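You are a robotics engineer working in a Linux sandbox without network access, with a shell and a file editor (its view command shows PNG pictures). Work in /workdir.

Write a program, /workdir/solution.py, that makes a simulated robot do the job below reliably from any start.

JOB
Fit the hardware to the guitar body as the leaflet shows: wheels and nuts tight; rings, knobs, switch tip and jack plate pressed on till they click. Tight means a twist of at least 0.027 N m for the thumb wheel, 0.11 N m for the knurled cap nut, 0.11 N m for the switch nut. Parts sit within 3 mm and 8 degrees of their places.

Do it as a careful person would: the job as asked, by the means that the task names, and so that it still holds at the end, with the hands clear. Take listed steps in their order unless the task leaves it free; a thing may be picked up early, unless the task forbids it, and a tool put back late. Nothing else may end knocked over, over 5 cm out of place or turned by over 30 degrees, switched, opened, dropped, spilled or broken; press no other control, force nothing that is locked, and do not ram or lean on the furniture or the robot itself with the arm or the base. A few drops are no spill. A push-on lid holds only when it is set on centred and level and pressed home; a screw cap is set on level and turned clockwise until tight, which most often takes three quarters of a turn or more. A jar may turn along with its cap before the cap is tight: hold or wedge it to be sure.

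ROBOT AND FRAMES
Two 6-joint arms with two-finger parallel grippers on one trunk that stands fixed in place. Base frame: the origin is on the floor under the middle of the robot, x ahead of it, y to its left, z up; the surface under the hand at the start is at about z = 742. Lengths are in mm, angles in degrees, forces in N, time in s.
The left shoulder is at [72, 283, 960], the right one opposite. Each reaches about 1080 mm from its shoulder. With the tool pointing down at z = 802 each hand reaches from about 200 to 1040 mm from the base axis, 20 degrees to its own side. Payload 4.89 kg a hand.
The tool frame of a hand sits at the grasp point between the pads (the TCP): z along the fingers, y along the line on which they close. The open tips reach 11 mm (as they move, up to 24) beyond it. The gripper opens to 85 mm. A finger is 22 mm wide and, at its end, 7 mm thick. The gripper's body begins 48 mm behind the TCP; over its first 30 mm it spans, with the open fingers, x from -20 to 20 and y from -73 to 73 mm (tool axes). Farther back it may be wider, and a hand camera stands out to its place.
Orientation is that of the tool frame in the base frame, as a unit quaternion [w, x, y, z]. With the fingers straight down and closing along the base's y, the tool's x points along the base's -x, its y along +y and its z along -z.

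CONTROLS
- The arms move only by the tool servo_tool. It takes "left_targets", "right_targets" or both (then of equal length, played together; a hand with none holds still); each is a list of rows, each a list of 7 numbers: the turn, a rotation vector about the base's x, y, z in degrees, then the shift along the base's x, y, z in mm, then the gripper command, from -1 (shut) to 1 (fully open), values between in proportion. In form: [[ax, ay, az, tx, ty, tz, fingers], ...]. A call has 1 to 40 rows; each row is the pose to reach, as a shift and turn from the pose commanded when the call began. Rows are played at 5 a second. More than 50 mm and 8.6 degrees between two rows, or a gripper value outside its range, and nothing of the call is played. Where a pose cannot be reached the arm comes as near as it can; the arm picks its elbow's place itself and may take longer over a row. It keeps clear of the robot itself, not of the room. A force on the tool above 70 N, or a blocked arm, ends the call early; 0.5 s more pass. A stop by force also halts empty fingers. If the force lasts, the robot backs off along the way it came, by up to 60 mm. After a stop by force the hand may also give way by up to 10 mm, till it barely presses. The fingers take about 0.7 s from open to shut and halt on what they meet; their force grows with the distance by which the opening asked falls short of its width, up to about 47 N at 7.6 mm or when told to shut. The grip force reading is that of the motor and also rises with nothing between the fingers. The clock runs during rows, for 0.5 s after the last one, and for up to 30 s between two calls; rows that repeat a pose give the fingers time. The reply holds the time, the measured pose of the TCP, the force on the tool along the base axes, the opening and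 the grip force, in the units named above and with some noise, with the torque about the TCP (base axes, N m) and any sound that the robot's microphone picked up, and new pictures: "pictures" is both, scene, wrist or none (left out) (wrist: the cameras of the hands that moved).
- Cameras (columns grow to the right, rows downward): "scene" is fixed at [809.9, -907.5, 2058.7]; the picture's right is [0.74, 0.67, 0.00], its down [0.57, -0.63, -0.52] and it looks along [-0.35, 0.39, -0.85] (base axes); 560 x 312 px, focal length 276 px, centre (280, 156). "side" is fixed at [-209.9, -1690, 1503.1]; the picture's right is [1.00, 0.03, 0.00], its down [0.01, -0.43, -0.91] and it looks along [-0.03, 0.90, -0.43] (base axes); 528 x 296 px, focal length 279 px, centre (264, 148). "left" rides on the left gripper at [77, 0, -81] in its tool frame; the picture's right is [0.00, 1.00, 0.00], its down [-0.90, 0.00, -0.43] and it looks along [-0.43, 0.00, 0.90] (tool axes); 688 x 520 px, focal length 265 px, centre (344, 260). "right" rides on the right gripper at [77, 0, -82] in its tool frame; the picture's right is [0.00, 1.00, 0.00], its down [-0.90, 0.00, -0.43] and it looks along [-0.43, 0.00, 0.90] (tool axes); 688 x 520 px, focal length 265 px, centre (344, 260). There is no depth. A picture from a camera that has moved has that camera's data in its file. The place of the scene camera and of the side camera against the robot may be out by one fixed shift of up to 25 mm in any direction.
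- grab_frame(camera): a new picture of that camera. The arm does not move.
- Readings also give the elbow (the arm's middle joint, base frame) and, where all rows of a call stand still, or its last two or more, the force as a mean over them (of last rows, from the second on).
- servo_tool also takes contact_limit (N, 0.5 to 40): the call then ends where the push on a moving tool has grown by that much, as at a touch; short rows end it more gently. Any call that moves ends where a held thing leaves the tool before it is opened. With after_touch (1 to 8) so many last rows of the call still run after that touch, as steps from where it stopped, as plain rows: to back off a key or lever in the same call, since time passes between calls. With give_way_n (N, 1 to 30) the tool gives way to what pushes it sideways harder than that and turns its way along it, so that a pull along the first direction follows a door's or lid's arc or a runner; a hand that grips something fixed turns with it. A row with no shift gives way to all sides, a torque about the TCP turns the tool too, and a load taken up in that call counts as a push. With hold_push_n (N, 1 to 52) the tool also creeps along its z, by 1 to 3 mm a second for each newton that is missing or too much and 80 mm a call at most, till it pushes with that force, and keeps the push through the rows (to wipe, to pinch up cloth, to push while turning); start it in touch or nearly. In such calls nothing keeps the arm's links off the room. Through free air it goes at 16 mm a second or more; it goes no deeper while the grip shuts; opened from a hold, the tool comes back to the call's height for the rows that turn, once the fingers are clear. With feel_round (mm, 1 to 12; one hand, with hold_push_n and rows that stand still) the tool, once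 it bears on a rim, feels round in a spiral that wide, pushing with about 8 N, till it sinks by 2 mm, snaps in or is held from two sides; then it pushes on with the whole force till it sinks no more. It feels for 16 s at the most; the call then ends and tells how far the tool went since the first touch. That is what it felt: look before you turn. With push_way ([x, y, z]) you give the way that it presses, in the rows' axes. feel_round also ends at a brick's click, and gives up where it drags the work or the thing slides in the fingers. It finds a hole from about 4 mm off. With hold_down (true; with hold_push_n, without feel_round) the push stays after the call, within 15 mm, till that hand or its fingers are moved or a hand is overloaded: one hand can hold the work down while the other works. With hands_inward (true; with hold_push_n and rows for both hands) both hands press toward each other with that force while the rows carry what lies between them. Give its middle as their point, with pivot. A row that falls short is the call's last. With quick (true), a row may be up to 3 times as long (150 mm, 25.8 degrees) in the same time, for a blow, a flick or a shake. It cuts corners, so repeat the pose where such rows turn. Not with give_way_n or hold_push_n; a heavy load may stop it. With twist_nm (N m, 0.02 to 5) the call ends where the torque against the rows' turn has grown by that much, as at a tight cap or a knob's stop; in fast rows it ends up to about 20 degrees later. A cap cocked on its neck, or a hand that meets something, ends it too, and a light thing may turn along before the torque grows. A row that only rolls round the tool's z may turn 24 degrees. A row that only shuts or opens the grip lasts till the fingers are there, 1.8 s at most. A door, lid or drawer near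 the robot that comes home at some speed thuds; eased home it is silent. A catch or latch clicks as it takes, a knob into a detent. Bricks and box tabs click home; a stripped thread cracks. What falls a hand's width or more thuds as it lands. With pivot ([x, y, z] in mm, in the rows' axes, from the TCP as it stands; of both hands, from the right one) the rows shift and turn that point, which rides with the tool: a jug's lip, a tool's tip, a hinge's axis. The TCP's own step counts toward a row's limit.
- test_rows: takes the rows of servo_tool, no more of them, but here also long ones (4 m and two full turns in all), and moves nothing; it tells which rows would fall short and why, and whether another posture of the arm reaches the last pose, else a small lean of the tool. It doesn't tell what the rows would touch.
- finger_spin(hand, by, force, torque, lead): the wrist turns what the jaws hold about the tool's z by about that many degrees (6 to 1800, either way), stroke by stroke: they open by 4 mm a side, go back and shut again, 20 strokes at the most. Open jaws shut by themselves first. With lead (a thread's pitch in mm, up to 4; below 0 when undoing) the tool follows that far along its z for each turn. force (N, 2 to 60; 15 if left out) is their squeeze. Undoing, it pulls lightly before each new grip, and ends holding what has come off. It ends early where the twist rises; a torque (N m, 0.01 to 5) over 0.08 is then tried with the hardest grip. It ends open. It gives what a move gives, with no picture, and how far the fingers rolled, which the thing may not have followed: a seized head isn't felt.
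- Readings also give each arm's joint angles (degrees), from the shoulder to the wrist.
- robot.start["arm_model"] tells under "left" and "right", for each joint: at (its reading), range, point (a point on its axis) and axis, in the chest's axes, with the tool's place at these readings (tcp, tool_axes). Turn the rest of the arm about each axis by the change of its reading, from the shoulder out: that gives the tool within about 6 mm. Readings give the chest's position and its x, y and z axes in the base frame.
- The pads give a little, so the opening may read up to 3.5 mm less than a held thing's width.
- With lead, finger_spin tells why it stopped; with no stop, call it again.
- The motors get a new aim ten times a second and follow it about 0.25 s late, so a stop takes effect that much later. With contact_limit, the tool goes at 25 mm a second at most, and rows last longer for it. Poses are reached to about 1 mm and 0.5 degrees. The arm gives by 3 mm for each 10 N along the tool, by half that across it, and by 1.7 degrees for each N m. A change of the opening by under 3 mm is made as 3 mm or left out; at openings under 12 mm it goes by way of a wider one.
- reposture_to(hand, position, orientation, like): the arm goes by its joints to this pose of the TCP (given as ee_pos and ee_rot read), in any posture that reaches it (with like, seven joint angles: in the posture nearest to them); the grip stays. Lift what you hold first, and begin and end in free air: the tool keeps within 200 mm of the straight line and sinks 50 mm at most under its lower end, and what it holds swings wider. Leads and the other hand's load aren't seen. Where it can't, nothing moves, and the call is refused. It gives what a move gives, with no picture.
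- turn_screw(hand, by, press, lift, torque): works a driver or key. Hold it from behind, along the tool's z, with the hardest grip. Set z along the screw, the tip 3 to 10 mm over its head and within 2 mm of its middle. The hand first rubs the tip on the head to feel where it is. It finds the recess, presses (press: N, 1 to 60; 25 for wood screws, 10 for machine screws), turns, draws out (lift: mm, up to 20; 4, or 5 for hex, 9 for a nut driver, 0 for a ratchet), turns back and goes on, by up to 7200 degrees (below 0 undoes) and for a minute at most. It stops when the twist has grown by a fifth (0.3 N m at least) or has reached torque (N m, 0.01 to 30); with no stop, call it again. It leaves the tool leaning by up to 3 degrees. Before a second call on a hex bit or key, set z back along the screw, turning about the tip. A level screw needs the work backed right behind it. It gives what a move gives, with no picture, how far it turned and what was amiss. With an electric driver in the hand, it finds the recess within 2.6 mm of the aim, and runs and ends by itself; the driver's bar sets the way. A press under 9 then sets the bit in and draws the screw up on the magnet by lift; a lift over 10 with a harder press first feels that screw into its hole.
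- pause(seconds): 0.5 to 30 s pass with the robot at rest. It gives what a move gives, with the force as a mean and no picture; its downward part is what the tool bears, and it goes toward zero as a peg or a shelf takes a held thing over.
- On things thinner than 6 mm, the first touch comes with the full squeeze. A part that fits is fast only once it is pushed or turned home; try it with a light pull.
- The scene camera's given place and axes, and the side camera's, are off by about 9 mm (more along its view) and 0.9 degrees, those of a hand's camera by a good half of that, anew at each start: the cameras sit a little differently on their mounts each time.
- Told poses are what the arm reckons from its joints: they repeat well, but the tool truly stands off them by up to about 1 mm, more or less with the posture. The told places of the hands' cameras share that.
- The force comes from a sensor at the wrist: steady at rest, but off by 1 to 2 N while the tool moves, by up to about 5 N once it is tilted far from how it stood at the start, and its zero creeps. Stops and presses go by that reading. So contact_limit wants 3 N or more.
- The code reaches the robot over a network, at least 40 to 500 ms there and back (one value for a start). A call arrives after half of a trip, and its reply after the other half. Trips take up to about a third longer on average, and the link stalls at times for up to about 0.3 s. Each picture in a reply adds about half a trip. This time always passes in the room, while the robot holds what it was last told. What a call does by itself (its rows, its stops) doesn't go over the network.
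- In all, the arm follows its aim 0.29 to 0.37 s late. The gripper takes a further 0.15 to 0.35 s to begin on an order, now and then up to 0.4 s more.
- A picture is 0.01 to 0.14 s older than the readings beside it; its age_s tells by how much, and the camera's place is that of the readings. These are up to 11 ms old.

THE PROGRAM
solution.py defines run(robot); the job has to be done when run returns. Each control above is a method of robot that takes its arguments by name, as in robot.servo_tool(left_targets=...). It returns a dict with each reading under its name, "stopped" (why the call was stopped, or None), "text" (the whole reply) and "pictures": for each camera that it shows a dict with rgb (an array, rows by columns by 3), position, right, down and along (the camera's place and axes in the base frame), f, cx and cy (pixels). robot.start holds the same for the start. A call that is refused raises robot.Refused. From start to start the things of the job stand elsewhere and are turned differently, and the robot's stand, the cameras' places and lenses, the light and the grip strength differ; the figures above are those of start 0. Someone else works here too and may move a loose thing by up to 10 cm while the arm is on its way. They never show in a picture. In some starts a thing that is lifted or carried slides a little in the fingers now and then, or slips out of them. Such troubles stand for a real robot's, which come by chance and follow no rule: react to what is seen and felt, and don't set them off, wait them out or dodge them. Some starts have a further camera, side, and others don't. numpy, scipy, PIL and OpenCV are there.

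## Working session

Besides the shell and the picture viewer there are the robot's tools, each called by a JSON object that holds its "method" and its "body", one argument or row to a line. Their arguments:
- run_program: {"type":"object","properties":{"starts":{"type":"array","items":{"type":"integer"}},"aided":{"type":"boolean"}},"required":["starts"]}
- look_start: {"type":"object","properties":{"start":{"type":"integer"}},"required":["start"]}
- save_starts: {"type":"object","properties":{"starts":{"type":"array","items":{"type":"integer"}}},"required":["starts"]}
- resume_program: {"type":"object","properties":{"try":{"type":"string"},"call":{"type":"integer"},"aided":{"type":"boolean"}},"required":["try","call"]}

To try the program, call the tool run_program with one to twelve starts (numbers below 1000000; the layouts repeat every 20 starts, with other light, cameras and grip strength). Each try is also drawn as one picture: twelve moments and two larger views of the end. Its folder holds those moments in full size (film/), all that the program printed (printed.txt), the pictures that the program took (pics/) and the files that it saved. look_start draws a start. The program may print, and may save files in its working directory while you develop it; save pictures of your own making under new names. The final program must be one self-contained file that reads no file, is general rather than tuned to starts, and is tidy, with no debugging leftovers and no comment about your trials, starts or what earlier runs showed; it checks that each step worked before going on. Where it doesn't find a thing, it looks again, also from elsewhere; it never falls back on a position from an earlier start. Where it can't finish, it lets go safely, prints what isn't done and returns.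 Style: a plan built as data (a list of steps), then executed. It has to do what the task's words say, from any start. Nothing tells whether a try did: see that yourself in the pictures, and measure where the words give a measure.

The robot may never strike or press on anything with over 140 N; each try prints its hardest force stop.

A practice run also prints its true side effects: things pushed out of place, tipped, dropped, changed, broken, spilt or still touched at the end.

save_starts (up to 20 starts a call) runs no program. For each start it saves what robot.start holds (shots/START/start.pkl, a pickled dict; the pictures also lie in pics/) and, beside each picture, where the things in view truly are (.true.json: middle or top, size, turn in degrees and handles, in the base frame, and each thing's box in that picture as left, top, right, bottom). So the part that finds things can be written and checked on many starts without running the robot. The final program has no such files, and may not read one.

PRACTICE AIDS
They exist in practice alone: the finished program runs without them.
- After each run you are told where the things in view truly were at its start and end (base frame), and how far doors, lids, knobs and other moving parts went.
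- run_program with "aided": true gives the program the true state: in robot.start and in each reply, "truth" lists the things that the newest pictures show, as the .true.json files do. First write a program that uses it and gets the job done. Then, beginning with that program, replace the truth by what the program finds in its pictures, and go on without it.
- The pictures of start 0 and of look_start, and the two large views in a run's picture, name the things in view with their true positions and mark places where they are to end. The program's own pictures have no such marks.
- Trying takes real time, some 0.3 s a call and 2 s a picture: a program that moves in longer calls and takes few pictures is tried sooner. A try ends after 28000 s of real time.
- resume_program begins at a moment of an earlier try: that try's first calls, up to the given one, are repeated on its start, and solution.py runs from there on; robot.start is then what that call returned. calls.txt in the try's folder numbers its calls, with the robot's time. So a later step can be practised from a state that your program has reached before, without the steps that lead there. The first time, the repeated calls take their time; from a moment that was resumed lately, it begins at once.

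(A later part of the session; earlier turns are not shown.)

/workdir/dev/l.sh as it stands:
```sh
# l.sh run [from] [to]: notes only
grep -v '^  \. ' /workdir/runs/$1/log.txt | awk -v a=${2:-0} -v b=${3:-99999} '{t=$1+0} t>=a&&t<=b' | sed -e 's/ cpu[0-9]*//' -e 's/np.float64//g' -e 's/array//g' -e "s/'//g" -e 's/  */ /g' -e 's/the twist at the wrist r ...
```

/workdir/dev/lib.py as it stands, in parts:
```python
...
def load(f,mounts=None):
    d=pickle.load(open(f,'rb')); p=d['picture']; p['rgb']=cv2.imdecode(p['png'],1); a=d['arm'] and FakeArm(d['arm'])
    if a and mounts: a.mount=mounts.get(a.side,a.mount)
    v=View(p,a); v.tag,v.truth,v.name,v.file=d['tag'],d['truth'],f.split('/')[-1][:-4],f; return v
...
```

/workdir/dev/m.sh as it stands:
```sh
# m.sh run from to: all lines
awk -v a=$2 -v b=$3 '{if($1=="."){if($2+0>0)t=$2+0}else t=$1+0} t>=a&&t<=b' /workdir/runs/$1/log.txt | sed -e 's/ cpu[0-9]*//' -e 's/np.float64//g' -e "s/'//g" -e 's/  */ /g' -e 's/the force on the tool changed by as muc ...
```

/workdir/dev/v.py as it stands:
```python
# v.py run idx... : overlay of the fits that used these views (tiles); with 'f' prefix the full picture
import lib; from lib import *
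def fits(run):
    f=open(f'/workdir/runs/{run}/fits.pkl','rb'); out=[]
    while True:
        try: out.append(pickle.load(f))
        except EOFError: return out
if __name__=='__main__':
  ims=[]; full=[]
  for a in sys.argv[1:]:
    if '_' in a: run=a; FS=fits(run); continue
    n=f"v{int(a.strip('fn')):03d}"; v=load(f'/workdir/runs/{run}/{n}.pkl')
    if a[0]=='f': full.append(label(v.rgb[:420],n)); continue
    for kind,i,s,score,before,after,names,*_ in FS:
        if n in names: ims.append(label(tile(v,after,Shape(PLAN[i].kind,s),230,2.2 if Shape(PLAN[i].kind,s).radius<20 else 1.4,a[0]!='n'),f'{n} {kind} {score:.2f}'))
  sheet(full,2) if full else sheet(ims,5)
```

```bash
cd /workdir; for d in runs/015_start*; do echo "== $d"; grep -h -i 'jack' $d/log.txt | grep -v STEP | grep -v leads | grep -v others| sed -e 's/ cpu[0-9]*//' -e 's/np.float64//g' -e 's/array//g' -e "s/'//g" -e 's/  */ /g' | cut -c1-150 | head -7; done
```

```text
== runs/015_start200
147s inspect jack plate [v031, v032] 0.11 d [1.48 1.24 1.67] lean 0.0 (cream knob, ([-5.7, 60.2, 2.8]), 0)
179s examine jack plate [v038, v039, v040] 0.69 d [0. 0. 0.] lean 0.0 (jack plate, ([ 0.1, -0.7, 0.2]), 0)
1310s inspect jack plate [v116, v117] 0.59 d [-0.16 -0.03 -0.16] lean 0.0 (jack plate, ([ 0.3, -0.7, 0.4]), 0)
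1318s took jack plate 22.0 32.775 13.176 True [-0.29 -0.5 0.43]
1318s TROUBLE the hand did not get hold of the jack plate
1354s examine jack plate [v121, v122, v123] 0.69 d [0. 0. 0.] lean 0.0 (jack plate, ([ 0.4, -0.7, 0. ]), 0)
1363s inspect jack plate [v124, v125] 0.59 d [-0.08 -0.04 -0.15] lean 0.0 (jack plate, ([ 0.5, -0.7, 0.2]), 0)
== runs/015_start201
145s inspect jack plate [v031, v032] 0.09 d [1.3 0.63 2.21] lean 0.0 (cream knob, ([ 4.8, 62.5, 2.6]), 0)
175s examine jack plate [v038, v039, v040] 0.68 d [0. 0. 0.] lean 0.0 (jack plate, ([0. , 0.2, 0.9]), 0)
1239s inspect jack plate [v106, v107] 0.63 d [-0.01 0.15 -0.11] lean 0.0 (switch tip, ([-70., 72., 20.]), 0)
1248s took jack plate 23.2 33.577 12.538 True [ 0.37 0.06 -0.48]
1248s TROUBLE the hand did not get hold of the jack plate
1284s examine jack plate [v111, v112, v113] 0.67 d [0. 0. 0.] lean 0.0 (cream knob, ([ -1.1, 124.7, 19.7]), 0)
1296s inspect jack plate [v114, v115] 0.63 d [-0.02 0.05 -0.53] lean 0.0 (switch tip, ([-71.1, 67.6, 20.2]), 0)
== runs/015_start203
158s inspect jack plate [v031, v032] 0.09 d [0.76 0.48 0.64] lean 0.0 (cream knob, ([-5. , 59.6, 3.2]), 0)
189s examine jack plate [v038, v039, v040] 0.67 d [0. 0. 0.] lean 0.0 (jack plate, ([0.2, 0.6, 0.2]), 0)
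1458s inspect jack plate [v118, v119] 0.67 d [-0.01 -0.11 -0.15] lean 0.0 (switch washer, ([-101.8, 63.7, 12.4]), 0)
1465s took jack plate 31.3 31.503 4.094 True [0. 0.21 0.54]
1478s hold jack plate [v120] 0.55 d [ 1.68 0.12 -0.31] lean 0.6 [-1.58 0.3 -0.68] 2.0 (knurled cap nut, ([ 41.9, -14.3, 0.4]), 0)
1512s inspect jack plate [v122, v123] 0.60 d [ 0.07 0.25 -0.93] lean 0.0 (knurled cap nut, ([ 42.6, -15.4, 21.5]), 0)
1512s misfit jack plate 0.259 -0.006 0.358
== runs/015_start204
160s inspect jack plate [v031, v032] 0.11 d [0.72 0.74 2.36] lean 0.0 (cream knob, ([ 3.8, 62.8, 2.1]), 0)
194s examine jack plate [v038, v039, v040] 0.67 d [0. 0. 0.] lean 0.0 (jack plate, ([-0.5, -0.2, 0.4]), 0)
1697s inspect jack plate [v133, v134] 0.64 d [ 0.03 0.15 -0.04] lean 0.0 (jack plate, ([-0.5, -0.4, 0.4]), 0)
1706s took jack plate 22.0 33.296 12.461 True [0.13 0.29 0.28]
1706s TROUBLE the hand did not get hold of the jack plate
1746s examine jack plate [v138, v139, v140] 0.69 d [0. 0. 0.] lean 0.0 (cream knob, ([-61.4, 119.7, 19.5]), 0)
1760s inspect jack plate [v141, v142] 0.66 d [ 0.17 0.09 -0.43] lean 0.0 (jack plate, ([-0.6, -0.4, 0.9]), 0)
== runs/015_start205
115s inspect jack plate [v024, v025] 0.08 d [-0.11 1.29 2.31] lean 0.0 (cream knob, ([36.8, 46.7, 1.4]), 0)
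146s examine jack plate [v031, v032, v033] 0.70 d [0. 0. 0.] lean 0.0 (cream knob, ([-34. , 49. , 4.8]), 0)
1333s inspect jack plate [v101, v102] 0.66 d [ 0.17 -0.04 -0.04] lean 0.0 (jack plate, ([-0.2, 0.1, -0.1]), 0)
1341s took jack plate 31.5 31.773 0.301 True [0.62 0.09 0.46]
1352s hold jack plate [v103] 0.70 d [ 0.01 -0. -0.38] lean 1.6 [-0.24 0.38 1.54] 0.4 (jack plate, ([-0.1, 0.5, 0.4]), 0)
1383s inspect jack plate [v105, v106] 0.59 d [ 0.17 -0.1 -1.1 ] lean 0.0 (jack plate, ([-0.3, 0.1, 0.2]), 0)
1383s misfit jack plate 0.199 -0.164 0.576
== runs/015_start206
144s inspect jack plate [v031, v032] 0.11 d [0.7 0.43 1.49] lean 0.0 (cream knob, ([-7.2, 61.1, 2.6]), 0)
174s examine jack plate [v038, v039, v040] 0.67 d [0. 0. 0.] lean 0.0 (jack plate, ([-0.8, -0.6, 0.2]), 0)
1408s inspect jack plate [v122, v123] 0.66 d [ 0.11 -0.07 0.21] lean 0.0 (switch washer, ([-10.9, 66.5, 12. ]), 0)
1416s took jack plate 32.4 32.578 0.835 True [-0.49 -0.07 -0. ]
1428s hold jack plate [v124] 0.59 d [-0.17 -0.02 0.42] lean 1.2 [-0.01 -0.42 1.12] 0.7 (knurled cap nut, ([ 44.9, -13.5, -1.1]), 0)
1459s inspect jack plate [v126, v127] 0.63 d [ 0.13 0.27 -1.08] lean 0.0 (knurled cap nut, ([ 44.3, -14.7, 21.9]), 0)
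1459s misfit jack plate 0.295 -0.123 0.631
== runs/015_start210
576s inspect jack plate [v110, v111] 0.10 d [0.66 0.26 2.04] lean 0.0 (cream knob, ([ 0. , 60.2, 2.4]), 0)
609s examine jack plate [v117, v118, v119] 0.69 d [0. 0. 0.] lean 0.0 (jack plate, ([ 0.5, 0.1, -0.3]), 0)
2068s inspect jack plate [v210, v211] 0.65 d [ 0.31 0.13 -0.25] lean 0.0 (cream knob, ([-80.8, 112. , 19. ]), 0)
2076s took jack plate 31.8 32.076 7.935 True [ 0.15 -0.11 -0.02]
2090s hold jack plate [v212] 0.68 d [-0.69 -0.01 -0.64] lean 2.0 [0.4 0.64 1.9 ] 1.4 (knurled cap nut, ([ 42.8, -18.1, 0.9]), 0)
2123s inspect jack plate [v214, v215] 0.61 d [ 0.05 -0.06 -0.86] lean 0.0 (knurled cap nut, ([ 43.5, -18.9, 22.2]), 0)
2123s misfit jack plate 0.077 0.086 0.196
== runs/015_start212
148s inspect jack plate [v031, v032] 0.10 d [0.78 0.76 2.8 ] lean 0.0 (cream knob, ([-3.6, 61.5, 1.5]), 0)
176s examine jack plate [v038, v039, v040] 0.51 d [0. 0. 0.] lean 55.6 (jack plate, ([ 0.8, -1.2, -0.2]), 54)
1463s inspect jack plate [v112, v113] 0.50 d [-0.05 -0.63 -1.01] lean 55.2 (switch washer, ([21.8, 61.4, 10.8]), 0)
1475s took jack plate 33.2 33.146 30.543 True [-0.12 -0.45 0.25]
1487s hold jack plate [v114] 0.55 d [ 0.32 0.02 -0.36] lean 0.6 [-0.15 0.39 -0.65] 0.3 (jack plate, ([-0.3, -0.5, 1.1]), 1)
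1517s inspect jack plate [v116, v117] 0.58 d [-0.11 0.13 -0.67] lean 0.0 (jack plate, ([0.8, 0. , 0. ]), 0)
1517s misfit jack plate 0.165 0.303 0.285
== runs/015_start213
150s inspect jack plate [v031, v032] 0.12 d [0.18 0.05 1.57] lean 0.0 (cream knob, ([-3.4, 64.5, 3.4]), 0)
182s examine jack plate [v038, v039, v040] 0.63 d [0. 0. 0.] lean 0.0 (switch tip, ([ 1.1, 25. , 6.3]), 0)
== runs/015_start214
156s inspect jack plate [v031, v032] 0.11 d [0.23 0.79 1.51] lean 0.0 (jack plate, ([46.3, 30.6, -2.3]), 0)
189s examine jack plate [v038, v039, v040] 0.68 d [0. 0. 0.] lean 0.0 (cream knob, ([-41.8, 32.7, 5.6]), 0)
1666s inspect jack plate [v139, v140] 0.62 d [ 0.22 0.05 -0.16] lean 0.0 (cream knob, ([-42. , 32.6, 5.8]), 0)
1674s took jack plate 33.6 33.718 0.697 True [ 0.19 -0.53 -0.35]
1685s hold jack plate [v141] 0.59 d [ 0.15 -0.01 -0.47] lean 1.0 [-0.28 0.47 0.79] 0.3 (knurled cap nut, ([ 44.3, -22.8, 0.6]), 0)
1715s inspect jack plate [v143, v144] 0.57 d [ 0. 0.09 -0.68] lean 0.0 (knurled cap nut, ([ 43.2, -23.6, 22.6]), 0)
1715s misfit jack plate 0.095 0.309 0.108
== runs/015_start215
169s inspect jack plate [v031, v032] 0.09 d [0.79 0.7 2.17] lean 0.0 (cream knob, ([-7.4, 61.6, 2. ]), 0)
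205s examine jack plate [v038, v039, v040] 0.70 d [0. 0. 0.] lean 0.0 (jack plate, ([ 0.3, -0.2, -0.2]), 0)
== runs/015_start219
297s inspect jack plate [v059, v060] 0.13 d [0.56 0.14 2.26] lean 0.0 (cream knob, ([ 0. , 62.9, 2.3]), 0)
328s examine jack plate [v066, v067, v068] 0.66 d [0. 0. 0.] lean 0.0 (jack plate, ([ 0. , -0.2, 1. ]), 0)
1480s inspect jack plate [v136, v137] 0.62 d [-0.16 0.04 0.46] lean 0.0 (jack plate, ([ 0.1, -0.2, 0.5]), 0)
1488s took jack plate 33.3 33.285 0.35 True [0.69 0.25 0.2 ]
1498s hold jack plate [v138] 0.49 d [-0.03 -0. 0.03] lean 0.5 [-0. -0.03 0.19] 0.1 (knurled cap nut, ([ 45.3, -19.3, 0.4]), 0)
1530s inspect jack plate [v140, v141] 0.56 d [-0.02 0.2 -0.36] lean 0.0 (knurled cap nut, ([ 44.5, -20.1, 23. ]), 0)
1530s misfit jack plate 0.205 0.62 0.383
```

```bash
cd /workdir; sh dev/m.sh 015_start200 1295 1375 200; python3 dev/tab.py | head -20
```

```text
 . 1296.7 l [688.8 -106.6 859.1] [0. 0.2 4.2] F [0.3 0. -0.1] M [-0.02 0.03 0. ] w 85.0 0.0 
 . v115 call 407
1297s body [0.15 0.03 0.27 -0.01 0. 0.01] 0.647
1297s inspect narrow ring [v114, v115] 0.58 d [-0.03 0.14 -0.65] lean 0.0 (narrow pickup ring, array([0. , 0.1, 0.7]), 0)
1297s misfit narrow ring 0.138 0.316 0.155
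1297s STEP jack plate
 . 1302.5 l [449.7 467.3 1055.2] [-0.3 0. 0.1] F [0.6 -0.4 -0.5] M [0.06 0.08 0. ] w 85.0 0.0 
 . 1306.5 r [881. -352.7 810.8] [-0.2 0.2 -33.9] F [0.7 -0.3 -0.4] M [0.03 0.1 -0.01] w 85.0 0.0 
 . v116 call 410
 . 1310.2 r [880.6 -327.8 810.8] [-0.1 0.2 57.8] F [0. -0.3 0.1] M [0.04 -0.01 -0.01] w 85.0 0.1 
 . v117 call 412
1310s inspect jack plate [v116, v117] 0.59 d [-0.16 -0.03 -0.16] lean 0.0 (jack plate, array([0.3, -0.7, 0.4]), 0)
 . 1312.6 r [889.2 -334.8 804.3] [10.7 5.7 55. ] F [0.8 0.9 0.9] M [-0.15 0.09 0.03] w 47.2 0.1 
 . 1316.3 r [884.2 -331.1 775.1] [10.6 5.9 55. ] F [0.6 1.2 0.1] M [-0.17 0.07 0.04] w 47.2 0.0 
 . 1318.5 r [885.1 -331.9 779.5] [10.9 5.7 55.1] F [2. -0.2 7.7] M [-0.06 0.21 0.03] w 22.0 60.3 
1318s took jack plate 22.0 32.775 13.176 True [-0.29 -0.5 0.43]
1318s TROUBLE the hand did not get hold of the jack plate
 . 1319.6 r [884.6 -331.2 779.5] [10.7 5.7 55. ] F [1.7 0.3 3.7] M [-0.13 0.18 0.04] w 22.0 60.5 
 . 1320.7 r [884.6 -331.2 779.5] [10.9 5.7 55.1] F [1. 1. 2.6] M [-0.12 0.17 0.03] w 22.0 60.5 
 . 1322.5 r [884.5 -331.3 778.4] [10.9 5.7 55.1] F [0.6 1.2 0.4] M [-0.17 0.06 0.04] w 29.0 0.0 
 . 1324.0 r [889. -334.2 802.5] [10.9 5.7 55.1] F [0.7 1. 0. ] M [-0.14 0.09 0.02] w 29.0 0.0 
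1324s STEP jack plate
 . 1326.7 r [880.5 -328. 894.3] [0.1 0. 107.2] F [0.4 0.1 -0.4] M [-0.01 0.06 -0.01] w 85.0 0.0 
 . v118 call 421
 . 1330.9 r [880.4 -328. 894.2] [-0.1 0. -2.7] F [-0.2 0.4 0. ] M [-0.05 -0.03 -0.01] w 85.0 0.0 
 . v119 call 423
 . 1335.4 r [880.4 -353. 895.1] [0.4 -0.1 -114.6] F [0.5 0.2 0.2] M [-0.03 0.08 0. ] w 85.0 0.1 
 . v120 call 425
1335s leads [((0.69), jack plate, array([173., -299., -3.])), ((0.68), jack plate, array([173., -300., -4.])), ((0.59), jack plate, array([174., -299., 7.])), ((0.58), jack plate, array([173., -298., 
 . 1343.3 r [877.5 -332.6 839.6] [0. 0.2 44. ] F [0.5 -0.3 -0.3] M [0.06 0.07 0.01] w 85.0 0.0 
 . 1346.0 r [876.4 -324.8 817.2] [0. 0.5 107.2] F [0.6 0. 0.2] M [-0.01 0.08 0.01] w 85.0 0.2 
 . v121 call 428
 . 1350.1 r [876.1 -349.9 817.2] [0.2 0. -4.5] F [0.6 0.7 -0.8] M [-0.1 0.09 0. ] w 85.0 0.0 
 . v122 call 430
 . 1354.3 r [876.1 -375.4 817.4] [0.3 -0. -116.2] F [0.6 0. -0.5] M [0. 0.09 -0.01] w 85.0 0.2 
 . v123 call 432
1354s examine jack plate [v121, v122, v123] 0.69 d [0. 0. 0.] lean 0.0 (jack plate, array([0.4, -0.7, 0. ]), 0)
1354s others [((0.68), jack plate, 0), ((0.69), jack plate, 0), ((0.51), jack plate, 180)]
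 . 1359.6 r [875.8 -350.2 810.6] [0.1 0.1 -34.4] F [0.3 0.1 0. ] M [-0.01 0.03 -0.01] w 85.0 0.1 
 . v124 call 434
 . 1363.3 r [876.7 -325.1 811.2] [-0.1 -0.1 57.6] F [0.1 -0.1 0.4] M [0.02 0.01 -0.01] w 85.0 0.1 
 . v125 call 436
1363s inspect jack plate [v124, v125] 0.59 d [-0.08 -0.04 -0.15] lean 0.0 (jack plate, array([0.5, -0.7, 0.2]), 0)
 . 1365.7 r [885.1 -331.5 803.7] [10.7 5.6 54.8] F [1. 1.2 0.4] M [-0.18 0.12 0.04] w 47.2 0.1 
 . 1369.2 r [879.9 -328.1 774.8] [10.7 5.6 54.8] F [0.8 1.3 0.5] M [-0.19 0.09 0.05] w 47.2 0.0 
 . 1371.3 r [881.2 -328.8 779.4] [11.1 5.7 54.8] F [1.4 -0.5 9.4] M [-0.02 0.23 0.07] w 22.0 60.8 
1371s took jack plate 22.0 32.775 13.034 True [-0.32 -0.43 0.14]
1371s TROUBLE the hand did not get hold of the jack plate
 . 1372.5 r [881.1 -328.7 779.5] [10.9 5.6 54.8] F [3.1 -0.5 3.8] M [-0.12 0.16 0.05] w 22.0 60.6 
 . 1373.6 r [881.1 -328.6 779.5] [10.9 5.6 54.8] F [3.8 -0.4 1.9] M [-0.17 0.11 0.06] w 22.0 60.6 
0 B(684,-39,755) y3.6 s0.965 e0.5 |whi 211,369 y10 t0 z-13 |bla -90,407 y-50 t0 z1 |wid -187,252 y-10 t27 z-13
1 B(627,-125,749) y-5.8 s0.988 e0.6 |whi 192,402 y-88 t15 z-14 |bla 199,321 y13 t0 z-14 |wid -120,394 y173 t0 z-0
2 B(663,-84,749) y0.9 s0.926 e0.7 |whi -71,391 y-84 t0 z0 |bla -185,271 y3 t0 z-13 |wid 101,264 y65 t0 z0
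3 B(792,-16,749) y3.9 s0.926 e0.4 |whi 217,246 y-94 t0 z-14 |bla -192,257 y-138 t90 z-14 |wid 48,230 y-155 t0 z-1
4 B(634,-109,747) y-3.2 s0.979 e0.6 |whi 195,376 y182 t0 z-13 |bla 55,452 y68 t90 z-13 |wid -107,391 y-38 t0 z-0
5 B(478,-512,754) y-38.0 s0.935 e0.7 |whi 178,248 y-118 t17 z-14 |bla 36,240 y140 t0 z-0 |wid -179,335 y8 t28 z-13
6 B(737,-62,762) y5.8 s0.958 e0.4 |whi 38,440 y-145 t0 z-13 |bla -196,248 y-18 t90 z-13 |wid -109,385 y-65 t0 z1
7 B(550,-447,757) y-38.5 s0.993 e0.6 |whi 186,258 y-120 t19 z-15 |bla -147,384 y77 t0 z-0 |wid 83,254 y-8 t0 z-0
8 B(716,-36,745) y3.1 s0.937 e0.6 |whi 119,265 y102 t0 z-0 |bla 193,352 y104 t0 z-13 |wid 6,245 y-0 t0 z-0
9 B(709,2,752) y5.0 s0.946 e0.5 |whi 128,247 y-0 t0 z-0 |bla 207,319 y-60 t0 z-13 |wid 28,230 y-56 t0 z-0
10 B(666,-23,754) y0.4 s0.945 e0.5 |whi 194,269 y-3 t90 z-13 |bla 217,323 y-65 t0 z-13 |wid -119,395 y-16 t0 z1
11 B(628,-118,752) y-2.5 s0.952 e0.5 |whi 152,441 y-49 t0 z-13 |bla -6,231 y75 t0 z1 |wid 198,319 y-161 t0 z-13
12 B(674,-50,745) y2.1 s0.976 e0.4 |whi 199,362 y111 t0 z-14 |bla 210,263 y90 t0 z-14 |wid 143,443 y99 t0 z-14
13 B(693,102,757) y2.0 s0.996 e0.4 |whi 195,277 y-99 t90 z-14 |bla 226,270 y-7 t0 z-14 |wid 7,260 y-0 t0 z-0
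14 B(741,-32,753) y-4.2 s0.992 e0.7 |whi -160,290 y27 t0 z-0 |bla 210,262 y-51 t90 z-13 |wid -1,231 y-83 t0 z-0
15 B(731,-113,756) y5.3 s0.975 e0.6 |whi 43,439 y-112 t0 z-13 |bla -147,324 y-168 t0 z1 |wid 185,254 y-52 t15 z-14
16 B(741,-25,754) y6.2 s0.971 e0.4 |whi 214,254 y-171 t0 z-13 |bla 110,264 y-95 t0 z1 |wid 6,254 y-0 t0 z1
17 B(709,-22,755) y-5.6 s0.956 e0.5 |whi -2,257 y-110 t0 z-0 |bla 209,310 y-110 t0 z-13 |wid 57,441 y114 t0 z-13
18 B(637,25,746) y-0.2 s0.933 e0.5 |whi 126,244 y0 t0 z1 |bla 70,244 y0 t0 z1 |wid 200,299 y-90 t0 z-12
19 B(676,30,744) y0.1 s0.979 e0.6 |whi 74,242 y-135 t0 z1 |bla 194,317 y156 t0 z-13 |wid -189,52 y-176 t0 z-13
```

```bash
cd /workdir/dev; python3 v.py 015_start200 n116 n117 116 117 n122 015_start201 n106 n107 106 107 n112 015_start204 n133 n134 133 134 n139; cd ..; grep -h 'took jack' runs/015_start20[014]/log.txt
```

```text
1318s cpu51 took jack plate 22.0 32.775 13.176 True [-0.29 -0.5   0.43]
1371s cpu57 took jack plate 22.0 32.775 13.034 True [-0.32 -0.43  0.14]
1423s cpu62 took jack plate 0.0 32.775 13.082 True [ 0.09 -0.14 -0.11]
1472s cpu68 took jack plate 21.7 32.775 13.07 True [-0.16 -0.18 -0.01]
1525s cpu73 took jack plate 21.7 32.775 12.988 True [-0.    0.51 -0.09]
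1579s cpu79 took jack plate 21.7 32.775 13.126 True [ 0.06  0.22 -0.13]
1633s cpu85 took jack plate 21.7 32.775 13.249 True [-0.05  0.76 -0.02]
1685s cpu90 took jack plate 21.7 32.775 12.99 True [ 0.01 -0.31 -0.15]
1248s cpu46 took jack plate 23.2 33.577 12.538 True [ 0.37  0.06 -0.48]
1304s cpu51 took jack plate 23.2 33.577 12.643 True [-0.13 -0.18 -0.12]
1360s cpu56 took jack plate 23.2 33.577 12.472 True [-0.11  0.31 -0.24]
1416s cpu61 took jack plate 23.2 33.577 12.482 True [-0.6   0.24 -0.34]
1472s cpu66 took jack plate 23.2 33.577 12.678 True [ 0.26 -0.4  -0.17]
1530s cpu72 took jack plate 33.2 33.577 12.57 True [-0.37 -0.36 -0.47]
1637s cpu97 took jack plate 33.6 33.577 54.715 False [ 0.16 -0.14  0.01]
1706s cpu69 took jack plate 22.0 33.296 12.461 True [0.13 0.29 0.28]
1769s cpu75 took jack plate 22.4 33.296 12.744 True [ 0.05  0.34 -0.12]
1831s cpu79 took jack plate 22.4 33.296 12.847 True [ 0.14 -0.42  0.13]
1892s cpu84 took jack plate 22.0 33.296 12.617 True [ 0.2  -0.49  0.02]
1954s cpu89 took jack plate 22.4 33.296 12.677 True [0.17 0.16 0.25]
2016s cpu94 took jack plate 22.0 33.296 12.707 True [ 0.55 -0.44 -0.18]
2078s cpu98 took jack plate 22.0 33.296 12.591 True [ 0.01 -0.19 -0.33]
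2140s cpu104 took jack plate 22.4 33.296 12.659 True [ 0.18 -0.3  -0.05]
```

View /tmp/a.png

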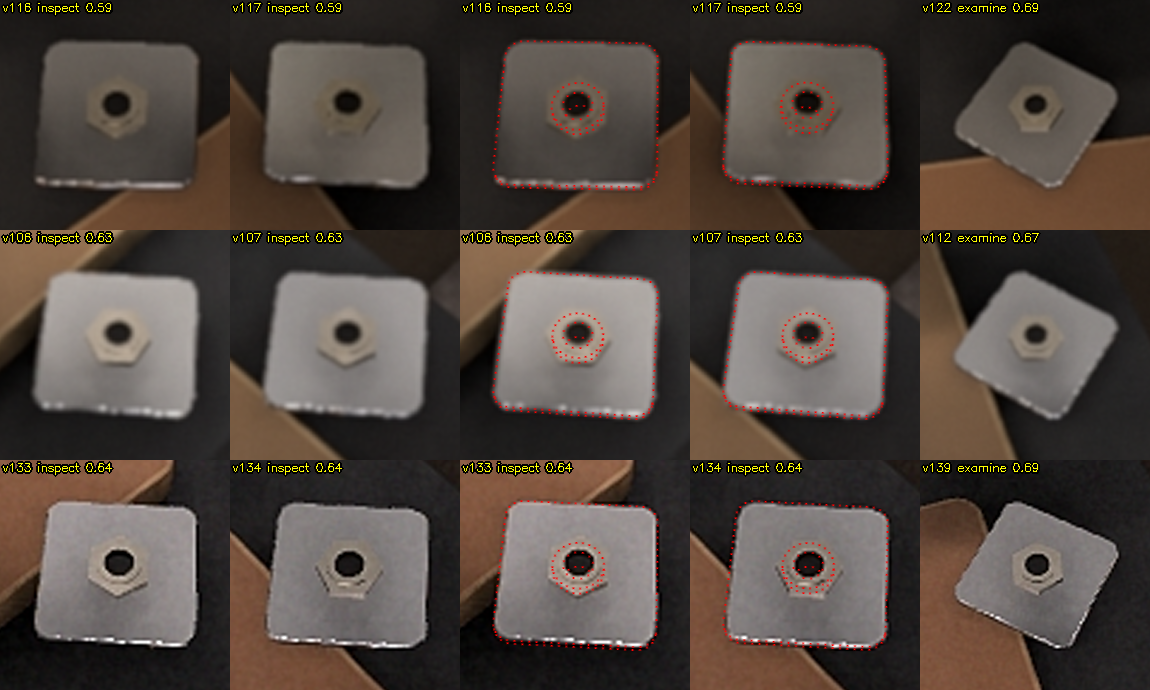

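```bash
cd /workdir; sh dev/l.sh 015_start213 1070 1260 200; echo; sh dev/m.sh 015_start213 1215 1232 200; echo; sh dev/l.sh 015_start215 1030 1110 200; echo; grep -h calibrated runs/015_start*/log.txt | sed 's/.*\] \[/[/' | cut -c1-150
```

```text
1071s body [ 0.04 -0.18 0.13 0. -0.01 -0. ] 0.68
1071s hold black pickup [v082] 0.64 d [ 0.23 0.01 -1.02] lean 1.1 [-0.4 1.02 0.74] 0.8 (black pickup, ([-1.3, -0.5, 1. ]), 1)
1073s over [-0.12 0.01 -0.04]
1077s down -15.199 0 -16 -17
1088s body [ 0.03 0.33 -0.13 0.01 -0.03 -0.01] 0.758
1088s inspect black pickup [v083, v084] 0.43 d [-0.59 -0.58 -0.24] lean 0.0 (black pickup, ([-0.6, -0.2, 0.3]), 0)
1088s misfit black pickup 0.831 0.759 0.081
1088s STEP white pickup
1097s inspect white pickup [v085, v086] 0.43 d [-1.24 0.07 0.62] lean 71.2 (white pickup, ([-4.7, -0.2, -1.9]), 90)
1106s took white pickup 29.3 25.623 75.688 False [-0.03 -0.09 -0.17]
1106s TROUBLE the hand did not get hold of the white pickup
1111s STEP white pickup
1123s leads [((0.64), white pickup, ([199., 276., -6.])), ((0.48), white pickup, ([204., 276., -4.])), ((0.47), white pickup, ([205., 277., -3.])), ((0.46), white pickup, ([207., 277., -4.]))]
1141s examine white pickup [v090, v091, v092] 0.49 d [0. 0. 0.] lean 90.0 (white pickup, ([1.1, 0.2, 0.3]), 90)
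1141s others [((0.49), white pickup, 90), ((0.37), white pickup, 90), ((0.39), white pickup, 180)]
1151s inspect white pickup [v093, v094] 0.44 d [-0.38 0.52 -0.38] lean 90.0 (white pickup, ([ 1.4, -0.2, 0.6]), 90)
1161s took white pickup 27.2 25.623 80.292 False [ 0.11 -0.12 0.7 ]
1178s STEP white pickup
1193s leads [((0.67), white pickup, ([136., 249., 9.])), ((0.49), white pickup, ([177., 175., 50.])), ((0.47), white pickup, ([139., 244., 12.])), ((0.46), white pickup, ([138., 244., 10.]))]
1212s examine white pickup [v098, v099, v100] 0.66 d [0. 0. 0.] lean 90.0 (white pickup, ([-0.4, -0.1, 0.6]), 90)
1212s others [((0.59), white pickup, 90), ((0.4), white pickup, 90), ((0.66), white pickup, 90)]
1221s inspect white pickup [v101, v102] 0.50 d [-0.52 0.52 -0.1 ] lean 90.0 (white pickup, ([ 0.1, -0.6, 0.7]), 90)
1230s TROUBLE the hand met something on its way down to the white pickup
1231s STEP white pickup
1242s inspect white pickup [v103, v104] 0.51 d [ 0.07 0.15 -0.37] lean 90.0 (white pickup, ([ 0.1, -0.8, 1. ]), 90)
1250s TROUBLE the hand met something on its way down to the white pickup
1252s STEP white pickup

 . 1217.4 l [819.5 354.6 825.3] [0. 0.1 -60.8] F [0.4 -0.1 -0.2] M [0.02 0.06 -0.01] w 85.1 0.0 
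 . v101 call 335
 . 1221.4 l [794.4 380.1 825.5] [-0. -0.2 -148.6] F [0.7 -0.3 0.1] M [0.06 0.1 0. ] w 85.1 0.0 
 . v102 call 337
1221s inspect white pickup [v101, v102] 0.50 d [-0.52 0.52 -0.1 ] lean 90.0 (white pickup, array([0.1, -0.6, 0.7]), 90)
 . 1226.3 l [790.6 339.3 806.1] [57.8 15.5 -139.8] F [1.6 2.4 -0.9] M [-0.11 0. -0.12] w 39.5 0.0 
 . 1229.5 l [805.8 348.8 789.4] [57.7 15.4 -139.8] F [2.7 3.6 0.1] M [-0.16 -0.06 -0.04] w 39.5 0.2 stopped in row 13 (left hand): TOUCH
1230s TROUBLE the hand met something on its way down to the white pickup
 . 1231.1 l [790.4 339.6 806.2] [57.9 15.5 -139.9] F [1.3 2.3 -1.5] M [-0.07 -0.08 -0.14] w 39.5 0.0 
1231s STEP white pickup

1040s spin 37.0 True 10.8 [ 0.27 -0. -10.17] TW 
1055s spin 0.0 True 10.8 [ 0.26 -0. -10.37] TW 
1065s body [ 0.07 0.11 -0.12 -0.04 0.02 0.12] 0.621
1065s inspect cap nut [v073, v074] 0.62 d [ 0.03 -0.36 0.43] lean 0.0 (knurled cap nut, ([ 0.2, -0.4, -0.4]), 0)
1065s misfit cap nut 0.356 1.41 0.084
1065s STEP silver pickup
1082s inspect silver pickup [v075, v076] 0.57 d [1.6 0.65 0.22] lean 14.1 (wide silver pickup, ([ 0.3, -0.7, -0.2]), 15)
1082s TROUBLE the left hand has no way there
1082s STEP silver pickup
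1094s inspect silver pickup [v077, v078] 0.54 d [-0.22 -0.18 0.15] lean 14.2 (wide silver pickup, ([ 0.5, -0.5, -0.4]), 15)
1094s TROUBLE the left hand has no way there
1094s STEP silver pickup
1106s inspect silver pickup [v079, v080] 0.56 d [-0.08 -0.06 -0.09] lean 14.4 (wide silver pickup, ([ 0.5, -0.5, -0.3]), 15)
1106s TROUBLE the left hand has no way there
1106s STEP silver pickup

[0.71 0.66 0.64 0.59 0.56 0.61 0.59 0.75 0.62 0.68 0.63 0.65 0.66 0.75]
[0.67 0.65 0.64 0.5  0.61 0.62 0.65 0.79 0.76 0.74 0.72 0.73 0.75 0.81]
[0.72 0.69 0.7  0.65 0.67 0.68 0.68 0.77 0.67 0.76 0.68 0.71 0.75 0.78]
[0.8  0.69 0.77 0.7  0.75 0.76 0.71 0.74 0.69 0.68 0.67 0.67 0.71 0.67]
[0.81 0.8  0.78 0.73 0.78 0.74 0.79]
[0.75 0.73 0.67 0.67 0.67 0.65 0.65 0.71 0.61 0.6  0.58 0.56 0.65 0.63]
[0.77 0.7  0.7  0.72 0.73 0.73 0.69 0.61 0.57 0.56 0.55 0.48 0.58 0.53]
[0.7  0.68 0.67 0.64 0.65 0.63 0.67 0.71 0.7  0.65 0.63 0.62 0.63 0.69]
[0.78 0.79 0.77 0.73 0.74 0.76 0.74 0.78 0.76 0.74 0.72 0.68 0.75 0.69]
[0.75 0.71 0.73 0.65 0.72 0.69 0.69 0.79 0.76 0.72 0.73 0.72 0.76 0.77]
[0.73 0.68 0.68 0.6  0.66 0.66 0.7  0.74 0.72 0.67 0.64 0.68 0.68 0.72]
[0.68 0.68 0.68 0.6  0.65 0.66 0.62 0.78 0.78 0.73 0.72 0.73 0.76 0.79]
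```

```bash
cd /workdir; sh dev/l.sh 015_start206 880 1410 170; sh dev/m.sh 015_start205 335 366 220
```

```text
897s spin 600.0 False 15.5 [ -0.52 -0.06 -13.99] None 
940s spin 600.0 False 13.0 [ -0.1 0.79 -10.99] None 
972s spin 320.0 True 10.8 [ 0.01 0.7 -10.39] TW 
987s spin 9.0 True 10.8 [ 0.25 0.32 -10.19] TW 
995s body [-0.18 0.16 0.1 0.05 0.03 0.11] 0.672
995s inspect cap nut [v073, v074] 0.54 d [ 0.01 -0.02 0. ] lean 0.0 (knurled cap nut, ([-0.5, 0.2, -0.3]), 0)
995s misfit cap nut 0.019 0.96 0.085
995s STEP silver pickup
1007s inspect silver pickup [v075, v076] 0.61 d [ 0.29 -0.04 -0.58] lean 0.0 (wide silver pickup, ([-0.8, -0.1, 0.6]), 0)
1014s took silver pickup 36.3 36.411 0.477 True [ 0.65 0.01 -0.72]
1022s body [-0.04 -0.58 -0.42 0.01 0.07 0.05] 0.582
1022s hold silver pickup [v077] 0.65 d [0.27 0.03 0.82] lean 0.2 [-0.25 -0.82 -0.08] 1.3 (wide silver pickup, ([ 0.4, 0.3, -0.4]), 0)
1024s over [-0.09 0.43 0.01]
1028s down -15.381 0 -16 -16.823
1038s body [ 0.34 0.07 0.16 0.05 0.03 -0.01] 0.643
1038s inspect silver pickup [v078, v079] 0.44 d [ 0.26 -0.24 0.37] lean 0.0 (wide silver pickup, ([ 0. , 0.6, -0.1]), 0)
1038s misfit silver pickup 0.354 1.324 0.155
1038s STEP black pickup
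1050s inspect black pickup [v080, v081] 0.53 d [ 0.18 -0.14 -0.55] lean 90.0 (black pickup, ([-1.2, -0.3, 0.7]), 90)
1059s took black pickup 66.9 67.073 59.024 False [0.48 0.02 0.29]
1078s STEP black pickup
1090s leads [((0.65), black pickup, ([-99., 382., 12.])), ((0.65), black pickup, ([-99., 381., 12.])), ((0.37), black pickup, ([-101., 379., 15.])), ((0.32), black pickup
1107s examine black pickup [v085, v086, v087] 0.75 d [0. 0. 0.] lean 0.0 (black pickup, ([-0.7, 0. , -0.1]), 0)
1107s others [((0.75), black pickup, 0), ((0.7), black pickup, 0), ((0.01), black pickup, 90)]
1119s inspect black pickup [v088, v089] 0.55 d [ 0.13 0.14 -0.3 ] lean 0.0 (black pickup, ([-0.8, -0.1, 0.2]), 0)
1126s took black pickup 17.1 17.247 0.061 True [-0.02 0.24 0.29]
1136s body [-0.34 0.05 0.11 -0.01 0.02 0.03] 0.618
1136s hold black pickup [v090] 0.55 d [-0.03 -0. -1.17] lean 0.4 [-0.11 1.18 0.67] 1.1 (black pickup, ([-1.1, -0.3, 1. ]), 0)
1138s over [-0.2 -0.02 -0.02]
1141s down -14.924 0 -16 -17
1151s body [ 0.1 0.18 -0.05 0.01 -0.01 -0.02] 0.653
1151s inspect black pickup [v091, v092] 0.37 d [-0.29 -0.16 0.82] lean 0.0 (black pickup, ([-0.2, -0.6, -0.5]), 0)
1151s misfit black pickup 0.333 1.781 0.346
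1151s STEP white pickup
1159s inspect white pickup [v093, v094] 0.72 d [-0.05 -0.12 -0.51] lean 0.0 (white pickup, ([-0.2, -0.6, -0.1]), 0)
1167s took white pickup 17.1 17.247 2.162 True [0.01 0.06 0.2 ]
1178s body [-0.01 -0.11 -0.04 0.02 -0.01 -0.01] 0.55
1178s hold white pickup [v095] 0.80 d [0.33 0.04 0.32] lean 0.4 [-0.18 -0.32 -0.7 ] 0.7 (white pickup, ([-0.3, -0.1, 0. ]), 0)
1180s over [-0.33 -0.22 -0.06]
1184s down -14.893 0 -16 -17
1194s body [ 0.03 0. 0.08 -0.01 0.01 0.01] 0.624
1194s inspect white pickup [v096, v097] 0.49 d [0.29 0.01 0.38] lean 0.0 (white pickup, ([-0.3, -0.2, 0.1]), 0)
1194s misfit white pickup 0.292 1.335 0.161
1194s STEP wide ring
1202s inspect wide ring [v098, v099] 0.64 d [-0.29 -0.02 -0.15] lean 0.0 (wide pickup ring, ([-0.3, 0.1, 0.5]), 0)
1208s took wide ring 48.0 47.909 1.416 True [-0.33 0. 0.41]
1216s body [ 0.08 -0.05 -0.1 -0.04 -0. 0.01] 0.619
1216s hold wide ring [v100] 0.67 d [ 0.11 0.01 -0.57] lean 0.4 [-0.09 0.57 -0.53] 0.4 (wide pickup ring, ([-0.9, 0.1, 0.1]), 0)
1218s over [-0.24 0.28 0.17]
1220s down 3.956 10 2 4.098
1224s body [-0.15 -0.03 -0.11 0. 0.02 0.01] 0.645
1233s press top 12 [-0.23 -0.39 -1.51] 
1235s press top 22 [-0.1 -0.68 -1.11] 
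1238s press top 32 [ 0.53 -0.01 -0.41] snap
1246s body [ 0.21 -0.05 0.21 0.03 -0.03 -0.05] 0.629
1246s inspect wide ring [v102, v103] 0.48 d [-0.19 0.29 -0.09] lean 0.0 (wide pickup ring, ([-0.5, 0.1, -1.2]), 0)
1246s misfit wide ring 0.348 0.865 0.147
1246s STEP narrow ring
1254s inspect narrow ring [v104, v105] 0.70 d [0.01 0.22 0.07] lean 0.0 (narrow pickup ring, ([-0.2, 0.3, 0.3]), 0)
1261s took narrow ring 28.8 28.746 1.424 True [ 0.4 0.37 -0.42]
1266s TROUBLE the narrow ring slipped out of the hand
1269s STEP narrow ring
1283s leads [((0.8), narrow ring, ([123., 250., 4.])), ((0.48), narrow ring, ([127., 241., 4.])), ((0.34), narrow ring, ([117., 268., 4.])), ((0.32), narrow ring, ([172.,
1302s examine narrow ring [v109, v110, v111] 0.69 d [0. 0. 0.] lean 0.0 (narrow pickup ring, ([-0.3, 0.6, 0.1]), 0)
1302s others [((0.69), narrow ring, 0), ((0.42), narrow ring, 0), ((0.39), narrow ring, 0)]
1311s inspect narrow ring [v112, v113] 0.67 d [-0.44 -0.02 0.21] lean 0.0 (narrow pickup ring, ([ 0.2, 0.6, -0.1]), 0)
1318s took narrow ring 28.8 28.746 0.951 True [ 0.13 -0.24 0.38]
1326s body [-1.22 -0.81 -0.11 -0.01 0.02 0.06] 0.605
1326s hold narrow ring [v114] 0.66 d [ 1.03 0.11 -0.38] lean 3.2 [-1.18 0.39 3.28] 3.4 (narrow pickup ring, ([-0.7, 0.4, 1.1]), 4)
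1328s over [ 0.25 0.62 -0. ]
1331s down 0.988 10 2 -0.433
1333s press 12 0.488 
1336s press 18 0.28 
1338s press 24 -0.874 snap
1350s body [ 0.04 -0.05 -0.02 0.01 -0.02 -0.03] 0.607
1350s inspect narrow ring [v115, v116] 0.58 d [ 0.01 0.08 -0.5 ] lean 0.0 (narrow pickup ring, ([-0.6, 0.3, -0.5]), 0)
1350s misfit narrow ring 0.083 0.457 0.157
1350s STEP narrow ring
1357s inspect narrow ring [v117, v118] 0.68 d [-0.12 0.29 0.18] lean 0.0 (narrow pickup ring, ([-0.3, -0.6, 0.2]), 0)
1364s took narrow ring 28.8 28.746 1.429 True [-0.04 -0. -0.42]
1374s body [-0.31 -0.06 0.03 0.02 -0.02 0.06] 0.533
1374s hold narrow ring [v119] 0.73 d [ 0.37 0.04 -0.9 ] lean 1.2 [-0.42 0.9 1.2 ] 1.5 (narrow pickup ring, ([-0.4, 0.2, 0.7]), 2)
1376s over [-0.26 -0.01 -0.23]
1378s down 2.277 10 2 0.247
1380s press 12 1.966 
1382s press 18 1.445 
1385s press 24 0.4 snap
1396s body [ 0.18 -0.06 -0.23 -0.04 -0.02 -0.07] 0.626
1396s inspect narrow ring [v120, v121] 0.57 d [ 0.09 -0.03 -1.03] lean 0.0 (narrow pickup ring, ([0.1, 0. , 0.3]), 0)
1396s misfit narrow ring 0.093 -0.075 0.221
1396s STEP jack plate
1408s inspect jack plate [v122, v123] 0.66 d [ 0.11 -0.07 0.21] lean 0.0 (switch washer, ([-10.9, 66.5, 12. ]), 0)
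 . 338.4 r [557.7 -466.3 860.8] [0.2 0.1 45.9] F [-0.1 0.2 -0.5] M [-0.02 -0.02 -0.01] w 85.0 0.0 
 . v044 call 114
338s body [0.33 0.12 -0.13 0.01 -0. -0.03] 0.794
338s inspect thumb wheel [v043, v044] 0.54 d [-0.08 -0.09 0.02] lean 0.0 (thumb wheel, array([0.1, 0.2, 0.1]), 0)
338s misfit thumb wheel 0.118 0.954 0.12
338s STEP thumb wheel
 . 343.8 r [305.7 -613.3 834.1] [0.4 -0. -110.4] F [0.1 0.2 -0.5] M [-0.01 0.03 -0.02] w 85.0 0.0 
 . 346.5 r [205.2 -671.4 823.6] [-0.3 -0. -172.9] F [0.4 0.5 -0.1] M [-0.05 0.07 0. ] w 85.0 0.1 
 . v045 call 117
 . 350.2 r [205.2 -672.4 823.2] [-0.4 0.4 -82.8] F [0.5 0.1 -0.4] M [0.01 0.08 0. ] w 85.0 0.0 
 . v046 call 119
350s inspect thumb wheel [v045, v046] 0.68 d [-0.32 0.04 0.1 ] lean 0.0 (thumb wheel, array([-0.7, 0. , -0.2]), 0)
 . 352.6 r [205.4 -671.8 816. ] [0. -0.1 -83.8] F [-0.1 0.2 -0.3] M [-0.01 -0.02 -0.01] w 28.7 0.0 
 . 356.3 r [205.2 -672.1 784.8] [0. -0.1 -83.8] F [-0.1 0.2 -0.1] M [-0.01 -0.01 0.01] w 28.7 0.0 
 . 358.1 r [205.2 -672.1 784.8] [0. -0.1 -83.8] F [0.2 0.1 0.2] M [-0.01 0.03 0. ] w 15.7 44.5 
358s took thumb wheel 15.7 15.043 0.061 True [0.14 -0.47 -0.43]
 . 360.4 r [205. -672. 800.2] [0. -0.1 -83.8] F [0.1 0.1 -0.6] M [0.01 0.02 -0.02] w 15.7 44.9 
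 . 362.2 r [241.7 -605.6 808.1] [0.1 0. -51.2] F [-0.5 0. -0.4] M [0.02 -0.08 0. ] w 15.7 44.5 right hand out of reach, approached as far as the arm can: row 5 (row 5: the arm would meet the robots body; short by 15.0 mm
362s TROUBLE row 1 steps farther than a row can; nothing moved
 . 364.6 r [241.8 -605.9 822.6] [0. 0. -51.3] F [0. 0.1 -1. ] M [0. -0.01 -0.02] w 15.7 44.9 
```

```bash
cd /workdir; cat > dev/tr.py <<'E'
# tr.py run [name]: changes in the true poses over a run
import sys,glob,pickle,numpy as np,re
for run in [a for a in sys.argv[1:] if '_' in a]:
    pat=[a for a in sys.argv[1:] if '_' not in a]
    t=0;T={};step='';S={}
    for l in open(f'/workdir/runs/{run}/log.txt'):
        w=l.split()
        if 'STEP' in w: step=' '.join(w[3:])
        if w[0]=='.' and w[1][0]=='v': T[w[1]]=t; S[w[1]]=step
        elif w[0]=='.': t=float(w[1])
    seen={}
    for f in sorted(glob.glob(f'/workdir/runs/{run}/v*.pkl')):
        d=pickle.load(open(f,'rb')); n=f[-8:-4]
        for x in d['truth']:
            if pat and not any(p in x['name'] for p in pat) or 'centre' not in x: continue
            c=np.array(x['centre']); old=seen.setdefault(x['name'],[])
            if not any(np.linalg.norm(c-o)<2 for o in old):
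                if old or pat: print(run,n,T.get(n),S.get(n),'|',x['name'],c,'yaw',x.get('yaw'),'tilt',x.get('tilt'))
                old.append(c)
E
python3 dev/tr.py 015_start206 silver; sh dev/m.sh 015_start205 360 363 600
```

```text
015_start206 v003 4.8  | wide silver pickup [590. 310. 776.] yaw -59.0 tilt 0
015_start206 v077 1022.5 silver pickup | wide silver pickup [733. -20. 824.] yaw -84.0 tilt 0
015_start206 v078 1034.8 silver pickup | wide silver pickup [733. -20. 801.] yaw -84.0 tilt 0
015_start206 v102 1242.8 wide ring | wide silver pickup [732. -18. 809.] yaw -84.0 tilt 48
015_start206 v114 1326.4 narrow ring | wide silver pickup [731. -24. 806.] yaw -79.0 tilt 90
015_start206 v119 1373.8 narrow ring | wide silver pickup [732. -26. 806.] yaw -103.0 tilt 90
 . 360.4 r [205. -672. 800.2] [0. -0.1 -83.8] F [0.1 0.1 -0.6] M [0.01 0.02 -0.02] w 15.7 44.9 
 . 362.2 r [241.7 -605.6 808.1] [0.1 0. -51.2] F [-0.5 0. -0.4] M [0.02 -0.08 0. ] w 15.7 44.5 right hand out of reach, approached as far as the arm can: row 5 (row 5: the arm would meet the robots body; short by 15.0 mm and 6.0 degrees)
362s TROUBLE row 1 steps farther than a row can; nothing moved
```

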